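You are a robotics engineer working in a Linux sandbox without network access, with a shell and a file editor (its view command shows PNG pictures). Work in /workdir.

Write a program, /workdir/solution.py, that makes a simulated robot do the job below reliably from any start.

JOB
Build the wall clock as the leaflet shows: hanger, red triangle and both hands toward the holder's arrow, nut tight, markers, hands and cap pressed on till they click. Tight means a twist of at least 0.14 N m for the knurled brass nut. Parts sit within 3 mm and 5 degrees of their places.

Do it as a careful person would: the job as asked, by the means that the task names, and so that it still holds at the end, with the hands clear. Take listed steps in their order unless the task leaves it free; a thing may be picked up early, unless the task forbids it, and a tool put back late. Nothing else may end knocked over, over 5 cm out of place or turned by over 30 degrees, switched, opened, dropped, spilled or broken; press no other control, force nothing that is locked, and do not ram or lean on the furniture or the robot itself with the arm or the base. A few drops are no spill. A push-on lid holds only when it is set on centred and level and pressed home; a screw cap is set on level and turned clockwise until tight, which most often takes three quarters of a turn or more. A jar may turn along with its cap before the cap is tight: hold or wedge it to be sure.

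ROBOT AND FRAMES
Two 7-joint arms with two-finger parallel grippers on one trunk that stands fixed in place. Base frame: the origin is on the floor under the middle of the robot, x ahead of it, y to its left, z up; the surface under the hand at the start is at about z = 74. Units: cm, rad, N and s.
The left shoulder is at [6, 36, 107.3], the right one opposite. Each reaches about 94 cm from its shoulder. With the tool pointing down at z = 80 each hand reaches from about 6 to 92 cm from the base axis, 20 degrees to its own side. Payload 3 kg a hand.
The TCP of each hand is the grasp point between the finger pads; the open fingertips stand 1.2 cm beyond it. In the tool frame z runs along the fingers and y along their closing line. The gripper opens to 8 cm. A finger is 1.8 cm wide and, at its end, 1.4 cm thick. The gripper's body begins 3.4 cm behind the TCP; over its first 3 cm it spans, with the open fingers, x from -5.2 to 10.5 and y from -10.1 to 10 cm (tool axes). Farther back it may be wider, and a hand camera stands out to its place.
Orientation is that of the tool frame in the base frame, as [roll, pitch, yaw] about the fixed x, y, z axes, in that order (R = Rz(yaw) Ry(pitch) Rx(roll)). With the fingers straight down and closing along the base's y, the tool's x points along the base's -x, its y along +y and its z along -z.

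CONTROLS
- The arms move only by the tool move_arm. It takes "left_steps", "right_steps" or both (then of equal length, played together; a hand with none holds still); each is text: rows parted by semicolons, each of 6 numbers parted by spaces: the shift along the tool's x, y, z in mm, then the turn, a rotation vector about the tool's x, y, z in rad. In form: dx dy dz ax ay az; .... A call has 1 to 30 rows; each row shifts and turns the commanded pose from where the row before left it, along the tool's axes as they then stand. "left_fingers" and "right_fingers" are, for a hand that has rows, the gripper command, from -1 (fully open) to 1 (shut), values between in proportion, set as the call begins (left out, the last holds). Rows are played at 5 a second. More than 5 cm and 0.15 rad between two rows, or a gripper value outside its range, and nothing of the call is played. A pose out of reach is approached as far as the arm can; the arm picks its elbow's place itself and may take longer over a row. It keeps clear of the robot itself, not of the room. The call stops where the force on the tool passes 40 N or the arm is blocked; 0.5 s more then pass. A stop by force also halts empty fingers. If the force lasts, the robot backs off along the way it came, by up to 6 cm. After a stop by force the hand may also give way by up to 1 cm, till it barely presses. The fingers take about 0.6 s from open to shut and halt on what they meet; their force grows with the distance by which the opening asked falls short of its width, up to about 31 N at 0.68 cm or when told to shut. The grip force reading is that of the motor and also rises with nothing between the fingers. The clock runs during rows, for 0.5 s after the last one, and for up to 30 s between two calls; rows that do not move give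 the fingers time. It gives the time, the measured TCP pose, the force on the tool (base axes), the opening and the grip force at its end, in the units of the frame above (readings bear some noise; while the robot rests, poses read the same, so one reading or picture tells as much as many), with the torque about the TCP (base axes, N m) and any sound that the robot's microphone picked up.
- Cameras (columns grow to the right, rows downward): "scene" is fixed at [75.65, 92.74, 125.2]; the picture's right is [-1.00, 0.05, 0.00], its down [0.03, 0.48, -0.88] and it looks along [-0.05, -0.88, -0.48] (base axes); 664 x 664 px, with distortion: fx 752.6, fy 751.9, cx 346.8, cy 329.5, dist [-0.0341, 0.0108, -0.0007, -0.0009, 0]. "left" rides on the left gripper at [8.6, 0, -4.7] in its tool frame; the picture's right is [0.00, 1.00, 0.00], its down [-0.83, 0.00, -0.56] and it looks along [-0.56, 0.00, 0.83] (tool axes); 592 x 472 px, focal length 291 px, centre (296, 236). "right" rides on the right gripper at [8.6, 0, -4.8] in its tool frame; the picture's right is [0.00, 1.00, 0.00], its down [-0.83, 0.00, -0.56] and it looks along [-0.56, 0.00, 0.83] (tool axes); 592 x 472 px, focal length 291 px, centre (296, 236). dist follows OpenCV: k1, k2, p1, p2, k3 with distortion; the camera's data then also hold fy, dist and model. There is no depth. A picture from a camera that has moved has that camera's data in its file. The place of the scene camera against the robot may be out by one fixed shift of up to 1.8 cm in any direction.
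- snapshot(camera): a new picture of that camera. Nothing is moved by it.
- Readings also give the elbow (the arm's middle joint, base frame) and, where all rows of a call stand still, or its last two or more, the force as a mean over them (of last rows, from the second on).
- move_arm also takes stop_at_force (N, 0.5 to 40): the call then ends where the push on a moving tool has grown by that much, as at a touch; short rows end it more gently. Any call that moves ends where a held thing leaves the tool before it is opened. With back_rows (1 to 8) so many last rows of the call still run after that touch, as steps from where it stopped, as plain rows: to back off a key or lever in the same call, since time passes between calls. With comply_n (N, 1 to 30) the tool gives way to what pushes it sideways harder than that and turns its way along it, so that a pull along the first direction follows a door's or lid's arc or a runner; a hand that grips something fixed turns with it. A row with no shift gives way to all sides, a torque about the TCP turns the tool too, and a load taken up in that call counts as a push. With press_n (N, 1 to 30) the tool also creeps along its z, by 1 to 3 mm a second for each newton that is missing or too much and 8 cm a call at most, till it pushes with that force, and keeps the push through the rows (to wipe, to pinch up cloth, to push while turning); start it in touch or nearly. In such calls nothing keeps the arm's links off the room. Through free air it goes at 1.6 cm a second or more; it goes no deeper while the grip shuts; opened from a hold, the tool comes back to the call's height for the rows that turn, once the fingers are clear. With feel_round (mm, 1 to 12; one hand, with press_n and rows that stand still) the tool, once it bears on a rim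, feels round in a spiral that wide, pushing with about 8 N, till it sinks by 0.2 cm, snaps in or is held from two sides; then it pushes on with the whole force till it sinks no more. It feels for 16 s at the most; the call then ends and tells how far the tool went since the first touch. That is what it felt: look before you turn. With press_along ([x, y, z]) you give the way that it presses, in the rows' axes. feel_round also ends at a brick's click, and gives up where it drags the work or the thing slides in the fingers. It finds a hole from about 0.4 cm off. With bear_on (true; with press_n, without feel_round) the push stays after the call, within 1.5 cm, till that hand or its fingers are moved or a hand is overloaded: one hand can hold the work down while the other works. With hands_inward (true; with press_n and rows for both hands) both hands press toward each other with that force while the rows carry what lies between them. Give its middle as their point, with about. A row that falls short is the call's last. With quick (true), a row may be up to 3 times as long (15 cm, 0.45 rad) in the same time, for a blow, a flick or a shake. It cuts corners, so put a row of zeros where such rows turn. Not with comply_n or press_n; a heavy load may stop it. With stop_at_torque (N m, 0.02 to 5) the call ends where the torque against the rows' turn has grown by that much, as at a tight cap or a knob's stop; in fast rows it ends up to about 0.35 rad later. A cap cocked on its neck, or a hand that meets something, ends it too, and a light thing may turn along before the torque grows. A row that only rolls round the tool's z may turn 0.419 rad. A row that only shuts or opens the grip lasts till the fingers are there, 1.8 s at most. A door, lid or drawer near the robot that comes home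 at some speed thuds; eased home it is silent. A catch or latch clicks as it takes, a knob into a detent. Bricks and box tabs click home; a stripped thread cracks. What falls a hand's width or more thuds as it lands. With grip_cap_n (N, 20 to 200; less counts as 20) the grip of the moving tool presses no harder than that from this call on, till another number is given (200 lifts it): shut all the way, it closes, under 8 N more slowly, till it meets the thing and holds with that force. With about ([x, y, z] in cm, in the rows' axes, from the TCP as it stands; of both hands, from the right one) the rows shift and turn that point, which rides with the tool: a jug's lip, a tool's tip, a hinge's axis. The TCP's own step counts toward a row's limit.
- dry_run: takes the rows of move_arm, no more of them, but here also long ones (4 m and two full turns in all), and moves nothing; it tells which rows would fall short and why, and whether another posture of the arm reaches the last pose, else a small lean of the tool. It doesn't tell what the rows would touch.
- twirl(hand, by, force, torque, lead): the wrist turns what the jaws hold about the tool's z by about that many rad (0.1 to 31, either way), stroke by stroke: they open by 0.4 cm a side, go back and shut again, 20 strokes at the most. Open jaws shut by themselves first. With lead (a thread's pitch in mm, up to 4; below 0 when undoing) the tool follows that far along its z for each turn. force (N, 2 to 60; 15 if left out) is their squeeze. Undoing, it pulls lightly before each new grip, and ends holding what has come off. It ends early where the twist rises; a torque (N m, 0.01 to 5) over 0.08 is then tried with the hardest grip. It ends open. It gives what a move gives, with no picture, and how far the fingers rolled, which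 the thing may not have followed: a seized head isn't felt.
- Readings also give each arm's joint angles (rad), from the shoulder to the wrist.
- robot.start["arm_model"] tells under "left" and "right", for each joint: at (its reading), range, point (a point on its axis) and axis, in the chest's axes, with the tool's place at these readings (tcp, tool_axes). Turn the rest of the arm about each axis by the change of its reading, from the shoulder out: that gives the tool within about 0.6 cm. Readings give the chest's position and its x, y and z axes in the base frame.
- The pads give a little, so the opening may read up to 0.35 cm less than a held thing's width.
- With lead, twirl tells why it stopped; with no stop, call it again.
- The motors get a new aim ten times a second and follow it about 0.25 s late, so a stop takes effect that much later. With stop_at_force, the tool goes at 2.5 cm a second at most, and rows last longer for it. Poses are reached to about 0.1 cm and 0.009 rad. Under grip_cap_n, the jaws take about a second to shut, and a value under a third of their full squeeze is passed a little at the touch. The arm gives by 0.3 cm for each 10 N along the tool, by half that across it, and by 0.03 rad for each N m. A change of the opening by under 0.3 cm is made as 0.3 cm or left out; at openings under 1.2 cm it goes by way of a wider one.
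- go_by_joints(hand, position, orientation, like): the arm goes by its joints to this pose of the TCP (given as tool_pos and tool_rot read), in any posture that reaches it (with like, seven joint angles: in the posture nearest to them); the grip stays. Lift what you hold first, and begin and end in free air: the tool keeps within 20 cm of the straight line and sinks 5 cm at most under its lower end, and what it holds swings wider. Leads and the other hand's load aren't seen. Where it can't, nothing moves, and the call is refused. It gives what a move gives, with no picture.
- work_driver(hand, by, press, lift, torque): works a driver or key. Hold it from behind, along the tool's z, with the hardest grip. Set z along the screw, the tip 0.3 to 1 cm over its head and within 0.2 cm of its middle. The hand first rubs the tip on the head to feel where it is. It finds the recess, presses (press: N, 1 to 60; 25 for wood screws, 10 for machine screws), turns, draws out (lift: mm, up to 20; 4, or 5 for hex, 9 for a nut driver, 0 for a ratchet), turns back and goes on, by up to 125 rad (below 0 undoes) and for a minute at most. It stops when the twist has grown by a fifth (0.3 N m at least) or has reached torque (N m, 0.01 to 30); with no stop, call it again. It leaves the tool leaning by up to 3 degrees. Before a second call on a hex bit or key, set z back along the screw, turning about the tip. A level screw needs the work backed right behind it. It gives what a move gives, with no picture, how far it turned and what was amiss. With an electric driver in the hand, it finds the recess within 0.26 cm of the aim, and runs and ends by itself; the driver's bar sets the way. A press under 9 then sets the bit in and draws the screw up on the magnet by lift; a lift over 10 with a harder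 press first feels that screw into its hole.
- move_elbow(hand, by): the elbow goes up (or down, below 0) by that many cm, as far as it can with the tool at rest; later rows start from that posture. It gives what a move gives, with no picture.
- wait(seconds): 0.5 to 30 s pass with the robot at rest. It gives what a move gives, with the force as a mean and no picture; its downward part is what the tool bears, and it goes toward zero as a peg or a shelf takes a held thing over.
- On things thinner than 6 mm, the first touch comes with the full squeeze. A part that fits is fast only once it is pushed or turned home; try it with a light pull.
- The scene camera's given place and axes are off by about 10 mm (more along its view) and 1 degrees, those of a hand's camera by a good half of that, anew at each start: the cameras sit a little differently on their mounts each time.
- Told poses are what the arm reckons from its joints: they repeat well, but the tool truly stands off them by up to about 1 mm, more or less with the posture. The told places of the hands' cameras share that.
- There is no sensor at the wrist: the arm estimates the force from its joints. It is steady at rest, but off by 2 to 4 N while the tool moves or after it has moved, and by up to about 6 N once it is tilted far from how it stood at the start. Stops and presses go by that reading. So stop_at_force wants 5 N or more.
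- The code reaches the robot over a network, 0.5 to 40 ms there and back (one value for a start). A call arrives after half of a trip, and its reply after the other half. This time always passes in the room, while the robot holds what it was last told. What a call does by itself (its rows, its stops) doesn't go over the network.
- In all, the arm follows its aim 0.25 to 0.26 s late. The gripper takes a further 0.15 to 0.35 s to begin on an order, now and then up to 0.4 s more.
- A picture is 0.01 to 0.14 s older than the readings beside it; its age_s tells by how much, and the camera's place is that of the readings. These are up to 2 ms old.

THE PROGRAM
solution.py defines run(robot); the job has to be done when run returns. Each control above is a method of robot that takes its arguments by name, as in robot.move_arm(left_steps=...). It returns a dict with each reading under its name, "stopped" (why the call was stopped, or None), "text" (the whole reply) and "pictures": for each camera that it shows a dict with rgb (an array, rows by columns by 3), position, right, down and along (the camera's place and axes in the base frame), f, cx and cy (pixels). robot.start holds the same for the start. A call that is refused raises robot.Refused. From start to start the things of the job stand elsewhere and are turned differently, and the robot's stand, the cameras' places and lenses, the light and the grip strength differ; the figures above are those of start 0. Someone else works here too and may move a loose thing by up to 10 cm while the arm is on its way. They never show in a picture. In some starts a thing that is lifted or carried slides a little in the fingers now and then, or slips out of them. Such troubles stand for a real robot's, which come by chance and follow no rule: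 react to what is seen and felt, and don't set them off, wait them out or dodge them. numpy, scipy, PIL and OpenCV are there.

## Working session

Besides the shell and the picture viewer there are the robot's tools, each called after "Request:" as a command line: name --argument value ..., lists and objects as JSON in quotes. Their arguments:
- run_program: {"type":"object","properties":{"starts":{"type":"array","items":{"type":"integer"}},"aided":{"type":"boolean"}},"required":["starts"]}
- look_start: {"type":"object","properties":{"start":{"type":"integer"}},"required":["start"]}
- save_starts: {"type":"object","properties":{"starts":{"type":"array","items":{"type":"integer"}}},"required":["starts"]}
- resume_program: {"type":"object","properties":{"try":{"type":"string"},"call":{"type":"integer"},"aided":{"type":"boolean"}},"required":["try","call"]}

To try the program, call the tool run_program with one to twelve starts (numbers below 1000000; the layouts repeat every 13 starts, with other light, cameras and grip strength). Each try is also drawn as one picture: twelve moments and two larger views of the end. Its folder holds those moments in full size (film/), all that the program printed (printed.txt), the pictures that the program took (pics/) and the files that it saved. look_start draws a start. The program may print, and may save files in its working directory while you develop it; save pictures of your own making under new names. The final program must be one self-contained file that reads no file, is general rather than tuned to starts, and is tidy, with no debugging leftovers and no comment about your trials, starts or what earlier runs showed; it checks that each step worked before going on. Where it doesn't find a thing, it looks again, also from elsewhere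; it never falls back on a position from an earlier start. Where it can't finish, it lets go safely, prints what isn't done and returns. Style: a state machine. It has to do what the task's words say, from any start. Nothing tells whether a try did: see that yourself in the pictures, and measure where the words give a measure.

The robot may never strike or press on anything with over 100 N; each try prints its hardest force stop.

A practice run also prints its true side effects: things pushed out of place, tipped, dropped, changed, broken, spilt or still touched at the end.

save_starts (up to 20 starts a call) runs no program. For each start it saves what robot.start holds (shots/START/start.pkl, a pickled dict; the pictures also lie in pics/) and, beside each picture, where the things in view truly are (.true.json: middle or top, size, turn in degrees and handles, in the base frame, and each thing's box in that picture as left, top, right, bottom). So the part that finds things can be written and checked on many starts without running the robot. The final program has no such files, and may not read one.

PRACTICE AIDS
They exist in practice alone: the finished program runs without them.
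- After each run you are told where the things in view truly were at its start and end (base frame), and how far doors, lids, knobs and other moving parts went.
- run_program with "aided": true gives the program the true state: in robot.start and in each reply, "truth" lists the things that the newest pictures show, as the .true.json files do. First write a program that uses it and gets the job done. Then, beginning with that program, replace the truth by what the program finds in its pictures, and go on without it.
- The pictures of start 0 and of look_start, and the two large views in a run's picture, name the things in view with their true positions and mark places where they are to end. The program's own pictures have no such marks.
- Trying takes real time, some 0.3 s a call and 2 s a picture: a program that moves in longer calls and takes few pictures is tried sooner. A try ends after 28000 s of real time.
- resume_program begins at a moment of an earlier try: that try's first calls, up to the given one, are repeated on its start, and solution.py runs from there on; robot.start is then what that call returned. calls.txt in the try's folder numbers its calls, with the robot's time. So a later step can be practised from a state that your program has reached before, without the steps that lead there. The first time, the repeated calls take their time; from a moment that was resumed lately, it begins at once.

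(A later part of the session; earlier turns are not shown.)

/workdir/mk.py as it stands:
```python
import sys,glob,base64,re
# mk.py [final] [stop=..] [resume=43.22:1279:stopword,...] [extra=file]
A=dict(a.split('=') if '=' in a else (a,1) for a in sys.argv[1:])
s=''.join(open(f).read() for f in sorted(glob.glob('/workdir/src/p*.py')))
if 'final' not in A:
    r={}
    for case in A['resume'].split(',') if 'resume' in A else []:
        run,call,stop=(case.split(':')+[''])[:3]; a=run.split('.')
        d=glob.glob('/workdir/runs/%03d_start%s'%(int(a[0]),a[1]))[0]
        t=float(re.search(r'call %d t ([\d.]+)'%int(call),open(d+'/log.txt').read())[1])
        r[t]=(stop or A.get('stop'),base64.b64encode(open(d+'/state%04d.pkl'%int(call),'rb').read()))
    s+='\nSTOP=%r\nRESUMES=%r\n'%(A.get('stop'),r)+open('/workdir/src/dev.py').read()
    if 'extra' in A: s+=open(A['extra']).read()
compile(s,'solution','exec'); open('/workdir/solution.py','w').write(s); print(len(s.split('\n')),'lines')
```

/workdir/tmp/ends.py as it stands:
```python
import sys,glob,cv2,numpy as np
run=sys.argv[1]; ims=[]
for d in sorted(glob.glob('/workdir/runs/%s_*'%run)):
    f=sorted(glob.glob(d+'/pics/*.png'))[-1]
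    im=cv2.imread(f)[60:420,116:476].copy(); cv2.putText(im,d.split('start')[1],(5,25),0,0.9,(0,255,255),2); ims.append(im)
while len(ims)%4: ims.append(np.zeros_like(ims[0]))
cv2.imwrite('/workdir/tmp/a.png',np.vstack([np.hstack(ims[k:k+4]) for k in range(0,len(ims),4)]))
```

Request:
run_program --starts '[5001,5002,5003,5004,5005,5006,5007,5008,5009,5010,5011,5012]'

```text
start 5001: the program ran to its end; ended at 1238 s after 750 calls; force stops 0; side effects: none; picture: runs/096_start5001/film.png
truly, at the start (base frame, cm): clock movement middle [83.4, 43.1, 77.4], turned 16.0 degrees; red rubber spacer middle [81.8, -10.3, 75.8], turned -99.0 degrees; blue resin dial middle [59.2, 44.7, 80.5], turned -100.0 degrees; steel washer middle [80.8, -16.2, 75.7], turned -99.0 degrees; knurled brass nut middle [79.8, -22.2, 75.2], turned -99.0 degrees; large gold marker middle [57.7, -3.9, 75.6], turned -89.0 degrees; large gold marker middle [57.8, -8.1, 75.6], turned -89.0 degrees; large gold marker middle [62.1, -3.8, 75.6], turned -89.0 degrees; large gold marker middle [62.2, -8.0, 75.6], turned -89.0 degrees; small white marker middle [57.9, -12.3, 75.6], turned -89.0 degrees; small white marker middle [58.0, -16.5, 75.6], turned -89.0 degrees; small white marker middle [58.1, -20.7, 75.6], turned -89.0 degrees; small white marker middle [58.2, -24.9, 75.6], turned -89.0 degrees; small white marker middle [62.3, -12.2, 75.6], turned -89.0 degrees; small white marker middle [62.4, -16.4, 75.6], turned -89.0 degrees; small white marker middle [62.5, -20.6, 75.6], turned -89.0 degrees
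truly, at the end (base frame, cm): blue resin dial middle [73.1, 14.9, 77.8], turned -92.0 degrees; knurled brass nut middle [73.1, 15.0, 78.9], turned -109.0 degrees; large gold marker middle [80.9, 14.7, 78.5], turned -60.0 degrees; large gold marker middle [72.8, 7.1, 78.5], turned -86.0 degrees; large gold marker middle [73.3, 22.7, 78.5], turned -55.0 degrees; large gold marker middle [65.3, 15.2, 78.5], turned -78.0 degrees; small white marker middle [80.0, 18.6, 78.5], turned -57.0 degrees; small white marker middle [79.7, 10.8, 78.5], turned -64.0 degrees; small white marker middle [76.7, 8.1, 78.5], turned -72.0 degrees; small white marker middle [66.5, 19.1, 78.5], turned -60.0 degrees; small white marker middle [77.2, 21.6, 78.5], turned -56.0 degrees; small white marker middle [69.4, 21.8, 78.5], turned -61.0 degrees; small white marker middle [68.9, 8.3, 78.5], turned -70.0 degrees; small white marker middle [66.2, 11.3, 78.5], turned -66.0 degrees; short hour hand middle [74.9, 15.0, 79.8], turned -91.0 degrees; long minute hand middle [75.9, 15.0, 80.7], turned -91.0 degrees
the clock is built

start 5002: the program ran to its end; ended at 1279 s after 787 calls; force stops 0; side effects: none; picture: runs/096_start5002/film.png
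truly, at the start (base frame, cm): clock movement middle [85.4, 35.6, 77.4], turned -4.0 degrees; red rubber spacer middle [74.9, -11.1, 75.8], turned -91.0 degrees; blue resin dial middle [66.5, 47.3, 80.5], turned -125.0 degrees; steel washer middle [74.8, -17.1, 75.7], turned -91.0 degrees; knurled brass nut middle [74.7, -23.1, 75.2], turned -91.0 degrees; large gold marker middle [58.0, -2.8, 75.6], turned -89.0 degrees; large gold marker middle [58.1, -7.0, 75.6], turned -89.0 degrees; large gold marker middle [62.4, -2.7, 75.6], turned -89.0 degrees; large gold marker middle [62.5, -6.9, 75.6], turned -89.0 degrees; small white marker middle [58.1, -11.2, 75.6], turned -89.0 degrees; small white marker middle [58.1, -15.4, 75.6], turned -89.0 degrees; small white marker middle [58.2, -19.6, 75.6], turned -89.0 degrees; small white marker middle [58.2, -23.8, 75.6], turned -89.0 degrees; small white marker middle [62.5, -11.1, 75.6], turned -89.0 degrees; small white marker middle [62.5, -15.3, 75.6], turned -89.0 degrees; small white marker middle [62.6, -19.5, 75.6], turned -89.0 degrees
truly, at the end (base frame, cm): blue resin dial middle [73.1, 14.9, 77.8], turned -92.0 degrees; knurled brass nut middle [73.1, 15.0, 78.9], turned -107.0 degrees; large gold marker middle [80.9, 14.7, 78.5], turned -59.0 degrees; large gold marker middle [72.9, 7.1, 78.5], turned -87.0 degrees; large gold marker middle [73.4, 22.7, 78.5], turned -54.0 degrees; large gold marker middle [65.3, 15.2, 78.5], turned -77.0 degrees; small white marker middle [80.0, 18.6, 78.5], turned -57.0 degrees; small white marker middle [79.8, 10.8, 78.5], turned -62.0 degrees; small white marker middle [76.8, 8.1, 78.5], turned -68.0 degrees; small white marker middle [66.5, 19.0, 78.5],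 turned -61.0 degrees; small white marker middle [77.2, 21.6, 78.5], turned -55.0 degrees; small white marker middle [69.4, 21.8, 78.5], turned -62.0 degrees; small white marker middle [69.0, 8.3, 78.5], turned -68.0 degrees; small white marker middle [66.3, 11.2, 78.5], turned -65.0 degrees; short hour hand middle [74.9, 15.0, 79.8], turned -91.0 degrees; long minute hand middle [75.9, 14.9, 80.7], turned -91.0 degrees
the clock is built

start 5003: the program ran to its end; ended at 1237 s after 756 calls; force stops 1, the hardest at 40 N; side effects: none; picture: runs/096_start5003/film.png
truly, at the start (base frame, cm): clock movement middle [87.1, 37.5, 77.4], turned -15.0 degrees; red rubber spacer middle [81.3, -6.3, 75.8], turned -78.0 degrees; blue resin dial middle [65.7, 46.4, 80.5], turned -111.0 degrees; steel washer middle [82.6, -12.2, 75.7], turned -78.0 degrees; knurled brass nut middle [83.8, -18.0, 75.2], turned -78.0 degrees; large gold marker middle [62.6, -2.0, 75.6], turned -100.0 degrees; large gold marker middle [61.8, -6.1, 75.6], turned -100.0 degrees; large gold marker middle [66.9, -2.7, 75.6], turned -100.0 degrees; large gold marker middle [66.2, -6.9, 75.6], turned -100.0 degrees; small white marker middle [61.1, -10.3, 75.6], turned -100.0 degrees; small white marker middle [60.4, -14.4, 75.6], turned -100.0 degrees; small white marker middle [59.6, -18.5, 75.6], turned -100.0 degrees; small white marker middle [58.9, -22.7, 75.6], turned -100.0 degrees; small white marker middle [65.4, -11.0, 75.6], turned -100.0 degrees; small white marker middle [64.7, -15.2, 75.6], turned -100.0 degrees; small white marker middle [64.0, -19.3, 75.6], turned -100.0 degrees
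truly, at the end (base frame, cm): blue resin dial middle [73.0, 14.9, 77.8], turned -93.0 degrees; knurled brass nut middle [73.0, 15.0, 78.9], turned -83.0 degrees; large gold marker middle [80.8, 14.5, 78.5], turned -120.0 degrees; large gold marker middle [72.6, 7.1, 78.5], turned -103.0 degrees; large gold marker middle [73.4, 22.7, 78.5], turned -114.0 degrees; large gold marker middle [65.2, 15.3, 78.5], turned -79.0 degrees; small white marker middle [79.9, 18.5, 78.5], turned -74.0 degrees; small white marker middle [79.6, 10.7, 78.5], turned -78.0 degrees; small white marker middle [76.6, 8.0, 78.5], turned -88.0 degrees; small white marker middle [66.4, 19.1, 78.5], turned -77.0 degrees; small white marker middle [77.2, 21.5, 78.5], turned -71.0 degrees; small white marker middle [69.4, 21.8, 78.5], turned -76.0 degrees; small white marker middle [68.8, 8.3, 78.5], turned -84.0 degrees; small white marker middle [66.1, 11.3, 78.5], turned -65.0 degrees; short hour hand middle [74.9, 14.9, 79.8], turned -92.0 degrees; long minute hand middle [75.9, 14.9, 80.7], turned -92.0 degrees
the clock is built

start 5004: the program ran to its end; ended at 1222 s after 743 calls; force stops 0; side effects: none; picture: runs/096_start5004/film.png
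truly, at the start (base frame, cm): clock movement middle [82.8, 40.5, 77.4], turned -19.0 degrees; red rubber spacer middle [86.6, -8.5, 75.8], turned -92.0 degrees; blue resin dial middle [64.5, 40.4, 80.5], turned -70.0 degrees; steel washer middle [86.3, -14.5, 75.7], turned -92.0 degrees; knurled brass nut middle [86.1, -20.5, 75.2], turned -92.0 degrees; large gold marker middle [64.9, -9.6, 75.6], turned -97.0 degrees; large gold marker middle [64.5, -13.7, 75.6], turned -97.0 degrees; large gold marker middle [69.3, -10.1, 75.6], turned -97.0 degrees; large gold marker middle [68.8, -14.2, 75.6], turned -97.0 degrees; small white marker middle [64.0, -17.9, 75.6], turned -97.0 degrees; small white marker middle [63.5, -22.1, 75.6], turned -97.0 degrees; small white marker middle [63.0, -26.3, 75.6], turned -97.0 degrees; small white marker middle [62.6, -30.4, 75.6], turned -97.0 degrees; small white marker middle [68.4, -18.4, 75.6], turned -97.0 degrees; small white marker middle [67.9, -22.6, 75.6], turned -97.0 degrees; small white marker middle [67.4, -26.8, 75.6], turned -97.0 degrees
truly, at the end (base frame, cm): blue resin dial middle [73.1, 15.1, 77.8], turned -90.0 degrees; knurled brass nut middle [73.1, 15.0, 78.9], turned -99.0 degrees; large gold marker middle [80.9, 15.1, 78.5], turned -60.0 degrees; large gold marker middle [73.1, 7.3, 78.5], turned -86.0 degrees; large gold marker middle [73.0, 22.9, 78.5], turned -54.0 degrees; large gold marker middle [65.3, 15.0, 78.5], turned -78.0 degrees; small white marker middle [79.8, 19.0, 78.5], turned -73.0 degrees; small white marker middle [79.8, 11.2, 78.5], turned -63.0 degrees; small white marker middle [77.0, 8.3, 78.5], turned -73.0 degrees; small white marker middle [66.3, 19.0, 78.5],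 turned -62.0 degrees; small white marker middle [76.9, 21.9, 78.5], turned -71.0 degrees; small white marker middle [69.1, 21.8, 78.5], turned -61.0 degrees; small white marker middle [69.2, 8.3, 78.5], turned -69.0 degrees; small white marker middle [66.3, 11.2, 78.5], turned -65.0 degrees; short hour hand middle [74.9, 15.0, 79.8], turned -91.0 degrees; long minute hand middle [75.9, 15.0, 80.7], turned -90.0 degrees
the clock is built

start 5005: the program ran to its end; ended at 1305 s after 799 calls; force stops 0; side effects: none; picture: runs/096_start5005/film.png
truly, at the start (base frame, cm): clock movement middle [80.4, 40.3, 77.4], turned -22.0 degrees; red rubber spacer middle [83.4, -7.6, 75.8], turned -92.0 degrees; blue resin dial middle [63.3, 42.1, 80.5], turned -84.0 degrees; steel washer middle [83.3, -13.6, 75.7], turned -92.0 degrees; knurled brass nut middle [83.1, -19.6, 75.2], turned -92.0 degrees; large gold marker middle [64.7, -4.8, 75.6], turned -100.0 degrees; large gold marker middle [63.9, -9.0, 75.6], turned -100.0 degrees; large gold marker middle [69.0, -5.6, 75.6], turned -100.0 degrees; large gold marker middle [68.2, -9.8, 75.6], turned -100.0 degrees; small white marker middle [63.1, -13.1, 75.6], turned -100.0 degrees; small white marker middle [62.4, -17.2, 75.6], turned -100.0 degrees; small white marker middle [61.6, -21.4, 75.6], turned -100.0 degrees; small white marker middle [60.9, -25.5, 75.6], turned -100.0 degrees; small white marker middle [67.5, -13.9, 75.6], turned -100.0 degrees; small white marker middle [66.7, -18.0, 75.6], turned -100.0 degrees; small white marker middle [65.9, -22.2, 75.6], turned -100.0 degrees
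truly, at the end (base frame, cm): blue resin dial middle [72.9, 14.9, 77.8], turned -92.0 degrees; knurled brass nut middle [73.0, 15.0, 78.9], turned -101.0 degrees; large gold marker middle [80.7, 14.7, 78.5], turned -119.0 degrees; large gold marker middle [72.7, 7.1, 78.5], turned -86.0 degrees; large gold marker middle [73.1, 22.7, 78.5], turned -114.0 degrees; large gold marker middle [65.1, 15.2, 78.5], turned -77.0 degrees; small white marker middle [79.8, 18.6, 78.5], turned -73.0 degrees; small white marker middle [79.5, 10.8, 78.5], turned -79.0 degrees; small white marker middle [76.6, 8.1, 78.5], turned -87.0 degrees; small white marker middle [66.3, 19.0, 78.5], turned -62.0 degrees; small white marker middle [77.0, 21.6, 78.5], turned -69.0 degrees; small white marker middle [69.2, 21.8, 78.5], turned -77.0 degrees; small white marker middle [68.8, 8.3, 78.5], turned -84.0 degrees; small white marker middle [66.0, 11.2, 78.5], turned -65.0 degrees; short hour hand middle [74.8, 14.9, 79.8], turned -91.0 degrees; long minute hand middle [75.8, 14.9, 80.7], turned -92.0 degrees
minute hand: the minute hand is no longer where it was
the clock is built

start 5006: the program ran to its end; ended at 1195 s after 742 calls; force stops 0; side effects: none; picture: runs/096_start5006/film.png
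truly, at the start (base frame, cm): clock movement middle [87.0, 35.8, 77.4], turned -45.0 degrees; red rubber spacer middle [85.9, -9.3, 75.8], turned -97.0 degrees; blue resin dial middle [64.6, 37.0, 80.5], turned -92.0 degrees; steel washer middle [85.1, -15.3, 75.7], turned -97.0 degrees; knurled brass nut middle [84.4, -21.2, 75.2], turned -97.0 degrees; large gold marker middle [64.7, -8.1, 75.6], turned -85.0 degrees; large gold marker middle [65.0, -12.3, 75.6], turned -85.0 degrees; large gold marker middle [69.1, -7.8, 75.6], turned -85.0 degrees; large gold marker middle [69.4, -12.0, 75.6], turned -85.0 degrees; small white marker middle [65.4, -16.5, 75.6], turned -85.0 degrees; small white marker middle [65.7, -20.7, 75.6], turned -85.0 degrees; small white marker middle [66.0, -24.9, 75.6], turned -85.0 degrees; small white marker middle [66.4, -29.1, 75.6], turned -85.0 degrees; small white marker middle [69.7, -16.1, 75.6], turned -85.0 degrees; small white marker middle [70.1, -20.3, 75.6], turned -85.0 degrees; small white marker middle [70.4, -24.5, 75.6], turned -85.0 degrees
truly, at the end (base frame, cm): blue resin dial middle [73.1, 15.1, 77.8], turned -90.0 degrees; knurled brass nut middle [73.0, 15.1, 78.9], turned -108.0 degrees; large gold marker middle [80.9, 15.1, 78.5], turned -59.0 degrees; large gold marker middle [73.1, 7.3, 78.5], turned -71.0 degrees; large gold marker middle [73.1, 22.9, 78.5], turned -54.0 degrees; large gold marker middle [65.3, 15.1, 78.5], turned -62.0 degrees; small white marker middle [79.9, 19.0, 78.5], turned -57.0 degrees; small white marker middle [79.9, 11.2, 78.5], turned -62.0 degrees; small white marker middle [77.0, 8.3, 78.5], turned -56.0 degrees; small white marker middle [66.4, 19.0, 78.5],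 turned -46.0 degrees; small white marker middle [77.0, 21.8, 78.5], turned -56.0 degrees; small white marker middle [69.2, 21.8, 78.5], turned -60.0 degrees; small white marker middle [69.2, 8.3, 78.5], turned -54.0 degrees; small white marker middle [66.4, 11.2, 78.5], turned -50.0 degrees; short hour hand middle [74.9, 15.1, 79.8], turned -90.0 degrees; long minute hand middle [75.9, 15.0, 80.7], turned -91.0 degrees
the clock is built

start 5007: the program ran to its end; ended at 1243 s after 768 calls; force stops 0; side effects: none; picture: runs/096_start5007/film.png
truly, at the start (base frame, cm): clock movement middle [86.8, 37.9, 77.4], turned -18.0 degrees; red rubber spacer middle [84.8, -3.5, 75.8], turned -88.0 degrees; blue resin dial middle [66.9, 44.7, 80.5], turned -129.0 degrees; steel washer middle [85.0, -9.5, 75.7], turned -88.0 degrees; knurled brass nut middle [85.2, -15.5, 75.2], turned -88.0 degrees; large gold marker middle [60.4, -0.5, 75.6], turned -91.0 degrees; large gold marker middle [60.3, -4.7, 75.6], turned -91.0 degrees; large gold marker middle [64.8, -0.6, 75.6], turned -91.0 degrees; large gold marker middle [64.7, -4.8, 75.6], turned -91.0 degrees; small white marker middle [60.3, -8.9, 75.6], turned -91.0 degrees; small white marker middle [60.2, -13.1, 75.6], turned -91.0 degrees; small white marker middle [60.1, -17.3, 75.6], turned -91.0 degrees; small white marker middle [60.0, -21.5, 75.6], turned -91.0 degrees; small white marker middle [64.7, -9.0, 75.6], turned -91.0 degrees; small white marker middle [64.6, -13.2, 75.6], turned -91.0 degrees; small white marker middle [64.5, -17.4, 75.6], turned -91.0 degrees
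truly, at the end (base frame, cm): blue resin dial middle [73.0, 14.9, 77.8], turned -92.0 degrees; knurled brass nut middle [73.0, 15.0, 78.9], turned -107.0 degrees; large gold marker middle [80.8, 14.7, 78.5], turned -59.0 degrees; large gold marker middle [72.7, 7.1, 78.5], turned -86.0 degrees; large gold marker middle [73.2, 22.7, 78.5], turned -55.0 degrees; large gold marker middle [65.2, 15.1, 78.5], turned -77.0 degrees; small white marker middle [79.8, 18.6, 78.5], turned -58.0 degrees; small white marker middle [79.6, 10.8, 78.5], turned -64.0 degrees; small white marker middle [76.7, 8.1, 78.5], turned -72.0 degrees; small white marker middle [66.3, 19.0, 78.5], turned -62.0 degrees; small white marker middle [77.1, 21.6, 78.5], turned -71.0 degrees; small white marker middle [69.3, 21.8, 78.5], turned -61.0 degrees; small white marker middle [68.9, 8.3, 78.5], turned -70.0 degrees; small white marker middle [66.1, 11.2, 78.5], turned -65.0 degrees; short hour hand middle [74.9, 14.9, 79.8], turned -91.0 degrees; long minute hand middle [75.9, 14.9, 80.7], turned -91.0 degrees
the clock is built

start 5008: the program ran to its end; ended at 1221 s after 775 calls; force stops 0; side effects: none; picture: runs/096_start5008/film.png
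truly, at the start (base frame, cm): clock movement middle [81.7, 41.7, 77.4], turned -7.0 degrees; red rubber spacer middle [84.6, -0.6, 75.8], turned -93.0 degrees; blue resin dial middle [61.0, 40.0, 80.5], turned -135.0 degrees; steel washer middle [84.2, -6.6, 75.7], turned -93.0 degrees; knurled brass nut middle [83.9, -12.6, 75.2], turned -93.0 degrees; large gold marker middle [65.1, -1.4, 75.6], turned -102.0 degrees; large gold marker middle [64.2, -5.5, 75.6], turned -102.0 degrees; large gold marker middle [69.4, -2.3, 75.6], turned -102.0 degrees; large gold marker middle [68.5, -6.4, 75.6], turned -102.0 degrees; small white marker middle [63.4, -9.6, 75.6], turned -102.0 degrees; small white marker middle [62.5, -13.7, 75.6], turned -102.0 degrees; small white marker middle [61.6, -17.8, 75.6], turned -102.0 degrees; small white marker middle [60.8, -21.9, 75.6], turned -102.0 degrees; small white marker middle [67.7, -10.5, 75.6], turned -102.0 degrees; small white marker middle [66.8, -14.6, 75.6], turned -102.0 degrees; small white marker middle [65.9, -18.7, 75.6], turned -102.0 degrees
truly, at the end (base frame, cm): blue resin dial middle [72.9, 15.0, 77.8], turned -93.0 degrees; knurled brass nut middle [73.0, 15.0, 78.9], turned -109.0 degrees; large gold marker middle [80.7, 14.7, 78.5], turned -120.0 degrees; large gold marker middle [72.5, 7.3, 78.5], turned -102.0 degrees; large gold marker middle [73.3, 22.8, 78.5], turned -114.0 degrees; large gold marker middle [65.1, 15.4, 78.5], turned -77.0 degrees; small white marker middle [79.8, 18.6, 78.5], turned -73.0 degrees; small white marker middle [79.5, 10.8, 78.5], turned -79.0 degrees; small white marker middle [76.5, 8.1, 78.5], turned -88.0 degrees; small white marker middle [66.3, 19.2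, 78.5], turned -75.0 degrees; small white marker middle [77.1, 21.6, 78.5], turned -71.0 degrees; small white marker middle [69.3, 22.0, 78.5], turned -77.0 degrees; small white marker middle [68.7, 8.5, 78.5], turned -78.0 degrees; small white marker middle [66.0, 11.5, 78.5], turned -80.0 degrees; short hour hand middle [74.8, 14.9, 79.8], turned -93.0 degrees; long minute hand middle [75.8, 15.0, 80.7], turned -91.0 degrees
the clock is built

start 5009: the program ran to its end; ended at 1264 s after 810 calls; force stops 0; side effects: none; picture: runs/096_start5009/film.png
truly, at the start (base frame, cm): clock movement middle [84.4, 42.8, 77.4], turned -38.0 degrees; red rubber spacer middle [80.0, -9.6, 75.8], turned -80.0 degrees; blue resin dial middle [64.9, 35.5, 80.5], turned -94.0 degrees; steel washer middle [81.1, -15.5, 75.7], turned -80.0 degrees; knurled brass nut middle [82.2, -21.4, 75.2], turned -80.0 degrees; large gold marker middle [59.4, -5.5, 75.6], turned -86.0 degrees; large gold marker middle [59.6, -9.7, 75.6], turned -86.0 degrees; large gold marker middle [63.8, -5.3, 75.6], turned -86.0 degrees; large gold marker middle [64.0, -9.5, 75.6], turned -86.0 degrees; small white marker middle [59.9, -13.9, 75.6], turned -86.0 degrees; small white marker middle [60.1, -18.1, 75.6], turned -86.0 degrees; small white marker middle [60.4, -22.3, 75.6], turned -86.0 degrees; small white marker middle [60.7, -26.5, 75.6], turned -86.0 degrees; small white marker middle [64.3, -13.7, 75.6], turned -86.0 degrees; small white marker middle [64.5, -17.8, 75.6], turned -86.0 degrees; small white marker middle [64.8, -22.0, 75.6], turned -86.0 degrees
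truly, at the end (base frame, cm): blue resin dial middle [73.1, 15.0, 77.8], turned -91.0 degrees; knurled brass nut middle [73.1, 15.0, 78.9], turned -96.0 degrees; large gold marker middle [80.9, 14.8, 78.5], turned -60.0 degrees; large gold marker middle [72.9, 7.2, 78.5], turned -71.0 degrees; large gold marker middle [73.2, 22.8, 78.5], turned -55.0 degrees; large gold marker middle [65.3, 15.1, 78.5], turned -62.0 degrees; small white marker middle [79.9, 18.7, 78.5], turned -54.0 degrees; small white marker middle [79.8, 10.9, 78.5], turned -63.0 degrees; small white marker middle [76.8, 8.1, 78.5], turned -71.0 degrees; small white marker middle [66.4, 19.0, 78.5], turned -46.0 degrees; small white marker middle [77.1, 21.6, 78.5], turned -55.0 degrees; small white marker middle [69.3, 21.8, 78.5], turned -60.0 degrees; small white marker middle [69.0, 8.3, 78.5], turned -69.0 degrees; small white marker middle [66.2, 11.2, 78.5], turned -51.0 degrees; short hour hand middle [74.9, 15.0, 79.8], turned -91.0 degrees; long minute hand middle [75.9, 15.0, 80.7], turned -91.0 degrees
nut: the nut is no longer where it was
the clock is built

start 5010: the program ran to its end; ended at 1202 s after 742 calls; force stops 0; side effects: none; picture: runs/096_start5010/film.png
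truly, at the start (base frame, cm): clock movement middle [86.9, 34.6, 77.4], turned -16.0 degrees; red rubber spacer middle [84.6, -5.6, 75.8], turned -91.0 degrees; blue resin dial middle [64.2, 39.2, 80.5], turned -129.0 degrees; steel washer middle [84.5, -11.6, 75.7], turned -91.0 degrees; knurled brass nut middle [84.5, -17.6, 75.2], turned -91.0 degrees; large gold marker middle [59.1, -1.3, 75.6], turned -87.0 degrees; large gold marker middle [59.3, -5.5, 75.6], turned -87.0 degrees; large gold marker middle [63.5, -1.1, 75.6], turned -87.0 degrees; large gold marker middle [63.7, -5.3, 75.6], turned -87.0 degrees; small white marker middle [59.5, -9.7, 75.6], turned -87.0 degrees; small white marker middle [59.8, -13.9, 75.6], turned -87.0 degrees; small white marker middle [60.0, -18.1, 75.6], turned -87.0 degrees; small white marker middle [60.2, -22.3, 75.6], turned -87.0 degrees; small white marker middle [63.9, -9.5, 75.6], turned -87.0 degrees; small white marker middle [64.1, -13.7, 75.6], turned -87.0 degrees; small white marker middle [64.4, -17.9, 75.6], turned -87.0 degrees
truly, at the end (base frame, cm): blue resin dial middle [73.0, 15.0, 77.8], turned -90.0 degrees; knurled brass nut middle [73.0, 15.0, 78.9], turned -111.0 degrees; large gold marker middle [80.8, 15.0, 78.5], turned -60.0 degrees; large gold marker middle [73.0, 7.2, 78.5], turned -86.0 degrees; large gold marker middle [73.0, 22.8, 78.5], turned -55.0 degrees; large gold marker middle [65.2, 15.1, 78.5], turned -79.0 degrees; small white marker middle [79.8, 18.9, 78.5], turned -57.0 degrees; small white marker middle [79.7, 11.1, 78.5], turned -63.0 degrees; small white marker middle [76.9, 8.3, 78.5], turned -70.0 degrees; small white marker middle [66.3, 19.0, 78.5], turned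 -61.0 degrees; small white marker middle [76.9, 21.8, 78.5], turned -55.0 degrees; small white marker middle [69.1, 21.8, 78.5], turned -59.0 degrees; small white marker middle [69.1, 8.3, 78.5], turned -69.0 degrees; small white marker middle [66.2, 11.2, 78.5], turned -65.0 degrees; short hour hand middle [74.9, 15.1, 79.8], turned -90.0 degrees; long minute hand middle [75.9, 15.0, 80.7], turned -91.0 degrees
the clock is built

start 5011: the program ran to its end; ended at 1426 s after 872 calls; force stops 0; side effects: none; picture: runs/096_start5011/film.png
truly, at the start (base frame, cm): clock movement middle [88.9, 35.9, 77.4], turned -14.0 degrees; red rubber spacer middle [81.8, -10.6, 75.8], turned -93.0 degrees; blue resin dial middle [62.0, 43.3, 80.5], turned -105.0 degrees; steel washer middle [81.5, -16.6, 75.7], turned -93.0 degrees; knurled brass nut middle [81.2, -22.6, 75.2], turned -93.0 degrees; large gold marker middle [59.7, -4.2, 75.6], turned -83.0 degrees; large gold marker middle [60.2, -8.4, 75.6], turned -83.0 degrees; large gold marker middle [64.1, -3.7, 75.6], turned -83.0 degrees; large gold marker middle [64.6, -7.9, 75.6], turned -83.0 degrees; small white marker middle [60.7, -12.6, 75.6], turned -83.0 degrees; small white marker middle [61.2, -16.8, 75.6], turned -83.0 degrees; small white marker middle [61.7, -20.9, 75.6], turned -83.0 degrees; small white marker middle [62.1, -25.1, 75.6], turned -83.0 degrees; small white marker middle [65.1, -12.1, 75.6], turned -83.0 degrees; small white marker middle [65.5, -16.3, 75.6], turned -83.0 degrees; small white marker middle [66.0, -20.4, 75.6], turned -83.0 degrees
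truly, at the end (base frame, cm): blue resin dial middle [72.9, 14.9, 77.8], turned -92.0 degrees; knurled brass nut middle [73.0, 15.0, 78.9], turned -105.0 degrees; large gold marker middle [80.7, 14.7, 78.5], turned -60.0 degrees; large gold marker middle [73.2, 22.7, 78.5], turned -55.0 degrees; large gold marker middle [65.1, 15.2, 78.5], turned 64.0 degrees; large gold marker middle [72.7, 7.1, 78.5], turned -71.0 degrees; small white marker middle [79.8, 18.6, 78.5], turned -58.0 degrees; small white marker middle [79.5, 10.8, 78.5], turned -63.0 degrees; small white marker middle [76.6, 8.1, 78.5], turned -72.0 degrees; small white marker middle [66.3, 19.0, 78.5], turned -47.0 degrees; small white marker middle [77.0, 21.6, 78.5], turned -57.0 degrees; small white marker middle [69.2, 21.8, 78.5], turned -62.0 degrees; small white marker middle [68.8, 8.3, 78.5], turned -68.0 degrees; small white marker middle [66.0, 11.3, 78.5], turned -50.0 degrees; short hour hand middle [74.8, 14.9, 79.8], turned -91.0 degrees; long minute hand middle [75.8, 14.9, 80.7], turned -92.0 degrees
gold marker: the left arm was stopped: stopped in row 5 (left hand): the held thing left the tool; the commanded pose is now the measured one
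gold marker: the right arm was stopped: stopped in row 7 (right hand): the held thing left the tool; the commanded pose is now the measured one
gold marker: the gold marker does not go on
the clock is built

start 5012: the program ran to its end; ended at 1326 s after 807 calls; force stops 0; side effects: none; picture: runs/096_start5012/film.png
truly, at the start (base frame, cm): clock movement middle [85.5, 40.0, 77.4], turned -2.0 degrees; red rubber spacer middle [85.2, -5.8, 75.8], turned -86.0 degrees; blue resin dial middle [68.3, 45.7, 80.5], turned -63.0 degrees; steel washer middle [85.5, -11.8, 75.7], turned -86.0 degrees; knurled brass nut middle [85.9, -17.8, 75.2], turned -86.0 degrees; large gold marker middle [66.3, -3.9, 75.6], turned -93.0 degrees; large gold marker middle [66.0, -8.1, 75.6], turned -93.0 degrees; large gold marker middle [70.7, -4.2, 75.6], turned -93.0 degrees; large gold marker middle [70.4, -8.4, 75.6], turned -93.0 degrees; small white marker middle [65.8, -12.3, 75.6], turned -93.0 degrees; small white marker middle [65.6, -16.5, 75.6], turned -93.0 degrees; small white marker middle [65.3, -20.7, 75.6], turned -93.0 degrees; small white marker middle [65.1, -24.9, 75.6], turned -93.0 degrees; small white marker middle [70.2, -12.6, 75.6], turned -93.0 degrees; small white marker middle [70.0, -16.7, 75.6], turned -93.0 degrees; small white marker middle [69.7, -20.9, 75.6], turned -93.0 degrees
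truly, at the end (base frame, cm): blue resin dial middle [72.9, 15.0, 77.8], turned -91.0 degrees; knurled brass nut middle [73.0, 15.0, 78.9], turned -101.0 degrees; large gold marker middle [80.7, 14.8, 78.5], turned -60.0 degrees; large gold marker middle [72.7, 7.2, 78.5], turned -86.0 degrees; large gold marker middle [73.0, 22.8, 78.5], turned -55.0 degrees; large gold marker middle [65.1, 15.2, 78.5], turned -78.0 degrees; small white marker middle [79.7, 18.8, 78.5], turned -73.0 degrees; small white marker middle [79.5, 11.0, 78.5], turned -64.0 degrees; small white marker middle [76.6, 8.2, 78.5], turned -72.0 degrees; small white marker middle [66.2, 19.0, 78.5], turned -61.0 degrees; small white marker middle [76.9, 21.7, 78.5], turned -71.0 degrees; small white marker middle [69.1, 21.8, 78.5], turned -61.0 degrees; small white marker middle [68.8, 8.3, 78.5], turned -69.0 degrees; small white marker middle [66.0, 11.2, 78.5], turned -66.0 degrees; short hour hand middle [74.8, 14.9, 79.8], turned -91.0 degrees; long minute hand middle [75.8, 14.9, 80.7], turned -91.0 degrees
the clock is built
```

```bash
cd /workdir && python tmp/ends.py 096
```

```text
(no output)
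```

View /workdir/tmp/a.png

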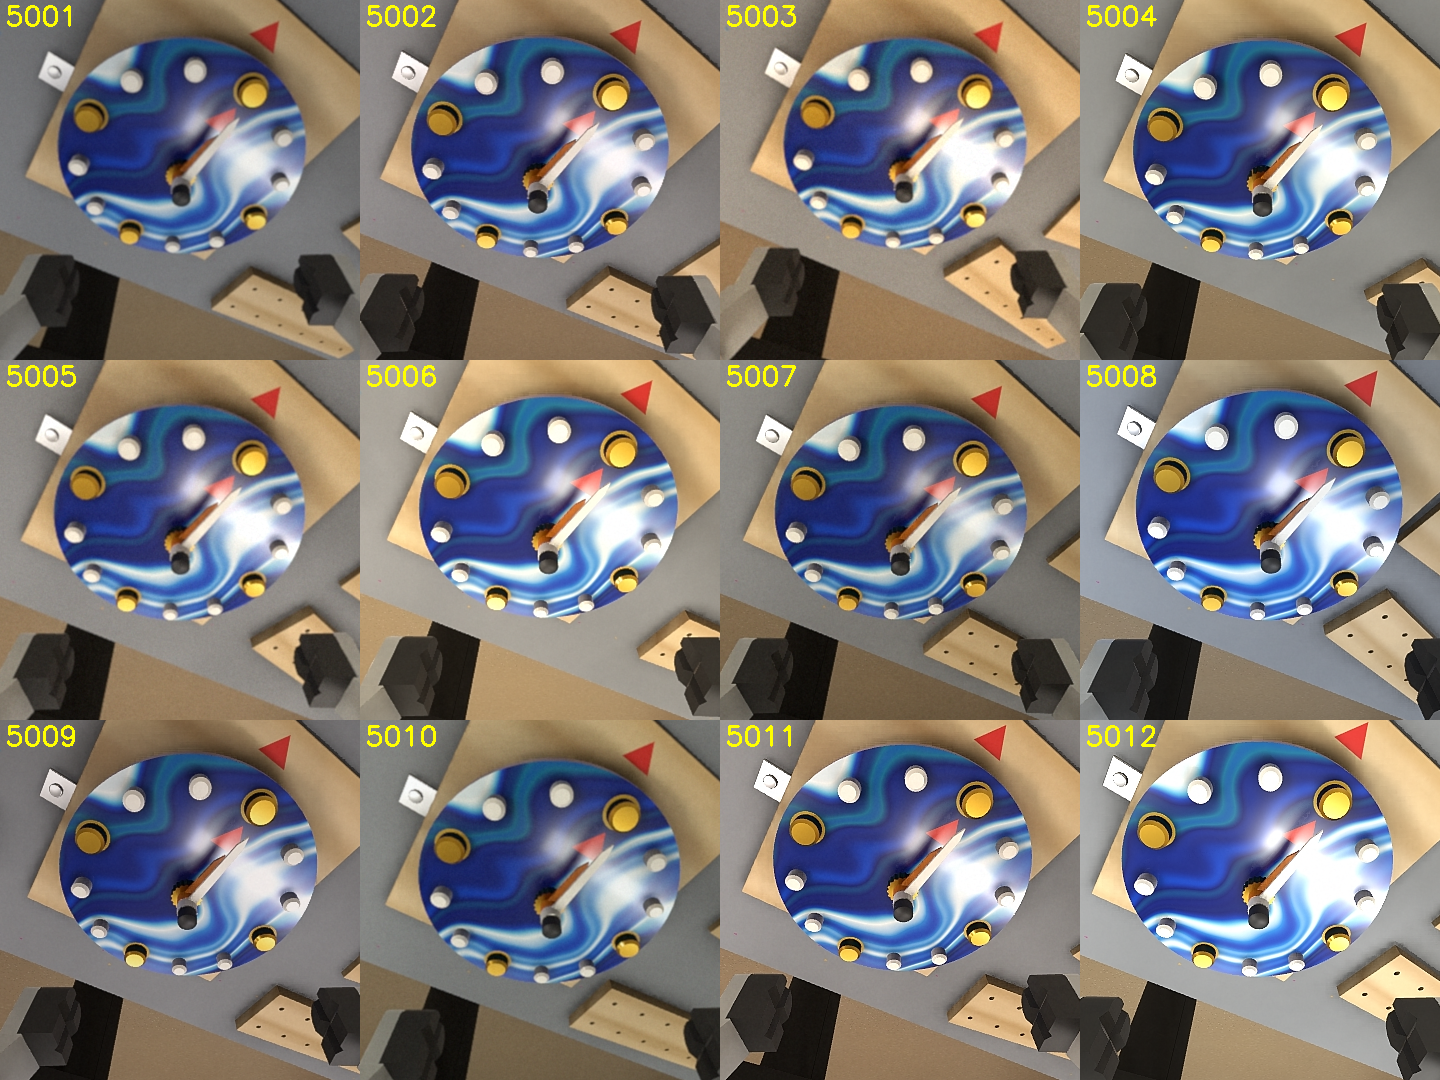

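```bash
cd /workdir && cat tmp/drop.py; cat tmp/st.sh; for r in 085 091 096; do grep -H "left the tool\|not in the fingers" runs/${r}_*/printed.txt | cut -c6-110; done
```

```text
_DROPS = {'movement': 1, 'red spacer': 1, 'washer': 1, 'nut': 1, 'gold marker': 2, 'white marker': 3, 'hour hand': 1, 'minute hand': 1, 'cap': 1}
def HOOK(job, name):
    step = job.step
    if name == 'carry_part' and not getattr(step, 'dropped', 0):
        step.dropped = 1
        done = job.__dict__.setdefault('drops', {})
        if done.get(step.name, 0) >= _DROPS[step.name]: return None
        done[step.name] = done.get(step.name, 0) + 1
        rng = np.random.default_rng(int(abs(job.link.reply['t'] * 100)))
        hold, room = job.hold, job.bench.room()
        for hole, hand in islice(placements(room, hold, job.seats()), 1):
            step.hole, step.azimuth = hole, hand[3]
            way = low_route(room, hold, job.aim(step.part.entry + 2))
            k = rng.integers(2, len(way))
            hold.arm.go(*way[:k], step=2.5, rest=0)
            log('PRINT INJECT', step.name, k, len(way), _deg(hold.pose))
            hold.arm.open(hold.width + 1.0)
            raise Trouble('injected drop')
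    if name == 'recover' and step.troubles > PATIENCE and step.part in (GOLD, WHITE, HOUR, MINUTE):
        log('PRINT SKIPPED', step.name)
        for arm in job.arms: arm.withdraw()
        job.hold = None
        return State.DONE
#!/bin/bash
# st.sh run  : states and prints of a run
for d in /workdir/runs/$1*; do echo "== $d $(grep STATE $d/log.txt | tail -1)"; grep -n "PRINT\|Error\|SHORT\|thud\|left the" $d/log.txt | cut -c1-${2:-170}; done
085_start3004/printed.txt:white marker: the right arm was stopped: stopped in row 11 (right hand): the he
091_start4004/printed.txt:nut: the right arm was stopped: stopped in row 9 (right hand): the held thing l
091_start4005/printed.txt:washer: the right arm was stopped: stopped in row 6 (right hand): the held thin
091_start4005/printed.txt:white marker: the left arm was stopped: stopped in row 15 (left hand): the held
091_start4006/printed.txt:white marker: the right arm was stopped: stopped in row 8 (right hand): the hel
091_start4006/printed.txt:white marker: the white marker is not in the fingers
091_start4008/printed.txt:gold marker: the left arm was stopped: stopped in row 3 (left hand): the held t
091_start4008/printed.txt:minute hand: the right arm was stopped: stopped in row 12 (right hand): the hel
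091_start4009/printed.txt:white marker: the right arm was stopped: stopped in row 3 (right hand): the hel
091_start4009/printed.txt:white marker: the white marker is not in the fingers
091_start4009/printed.txt:white marker: the right arm was stopped: stopped in row 9 (right hand): the hel
096_start5011/printed.txt:gold marker: the left arm was stopped: stopped in row 5 (left hand): the held t
096_start5011/printed.txt:gold marker: the right arm was stopped: stopped in row 7 (right hand): the held
```

```bash
cd /workdir && sed -e "s/^_DROPS = .*/_DROPS = {'movement': 0, 'red spacer': 1, 'washer': 1, 'nut': 1, 'gold marker': 3, 'white marker': 6, 'hour hand': 1, 'minute hand': 1, 'cap': 1}/" -e "s/k = rng.integers(2, len(way))/k = rng.integers(1, min(len(way), 6))/" tmp/drop.py > tmp/drop2.py && grep -n "def low_route" -A16 src/p7* && python mk.py extra=tmp/drop2.py; df -h /workdir | tail -1
```

```text
367:def low_route(room, hold, goal):
368-    """A way that carries a held part low, so that it would not fall far."""
369-    way = hold.arm.route(hold.arm.pose, goal, 1.8)
370-    heights = []
371-    for hand in way:
372-        pose, extent = hold.pose_at(hand), hold.part.extent + 0.5
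373-        low = on(pose, hold.part.hull)[:, 2].min()
374-        balls = np.vstack([hand_balls(hand, hold.width), [*pose[:2], low + extent, extent]])
375-        heights.append(hand[2] + max(room.headroom(balls, 1.0), 3.0 - low))
376-    way[:, 2] = maximum_filter1d(heights, 3)
377-    way[-1, 2] = max(way[-1, 2], goal[2])
378-    return [*way, goal]
379-
380-
381-def dial_grasp(arms, dial, turn):
382-    """How far to push the dial toward the right hand first, and the cradle that takes it there."""
383-    toward = -heading(arms[1].outward(dial))
2558 lines
/dev/vda        252G   25G   58G  30% /
```

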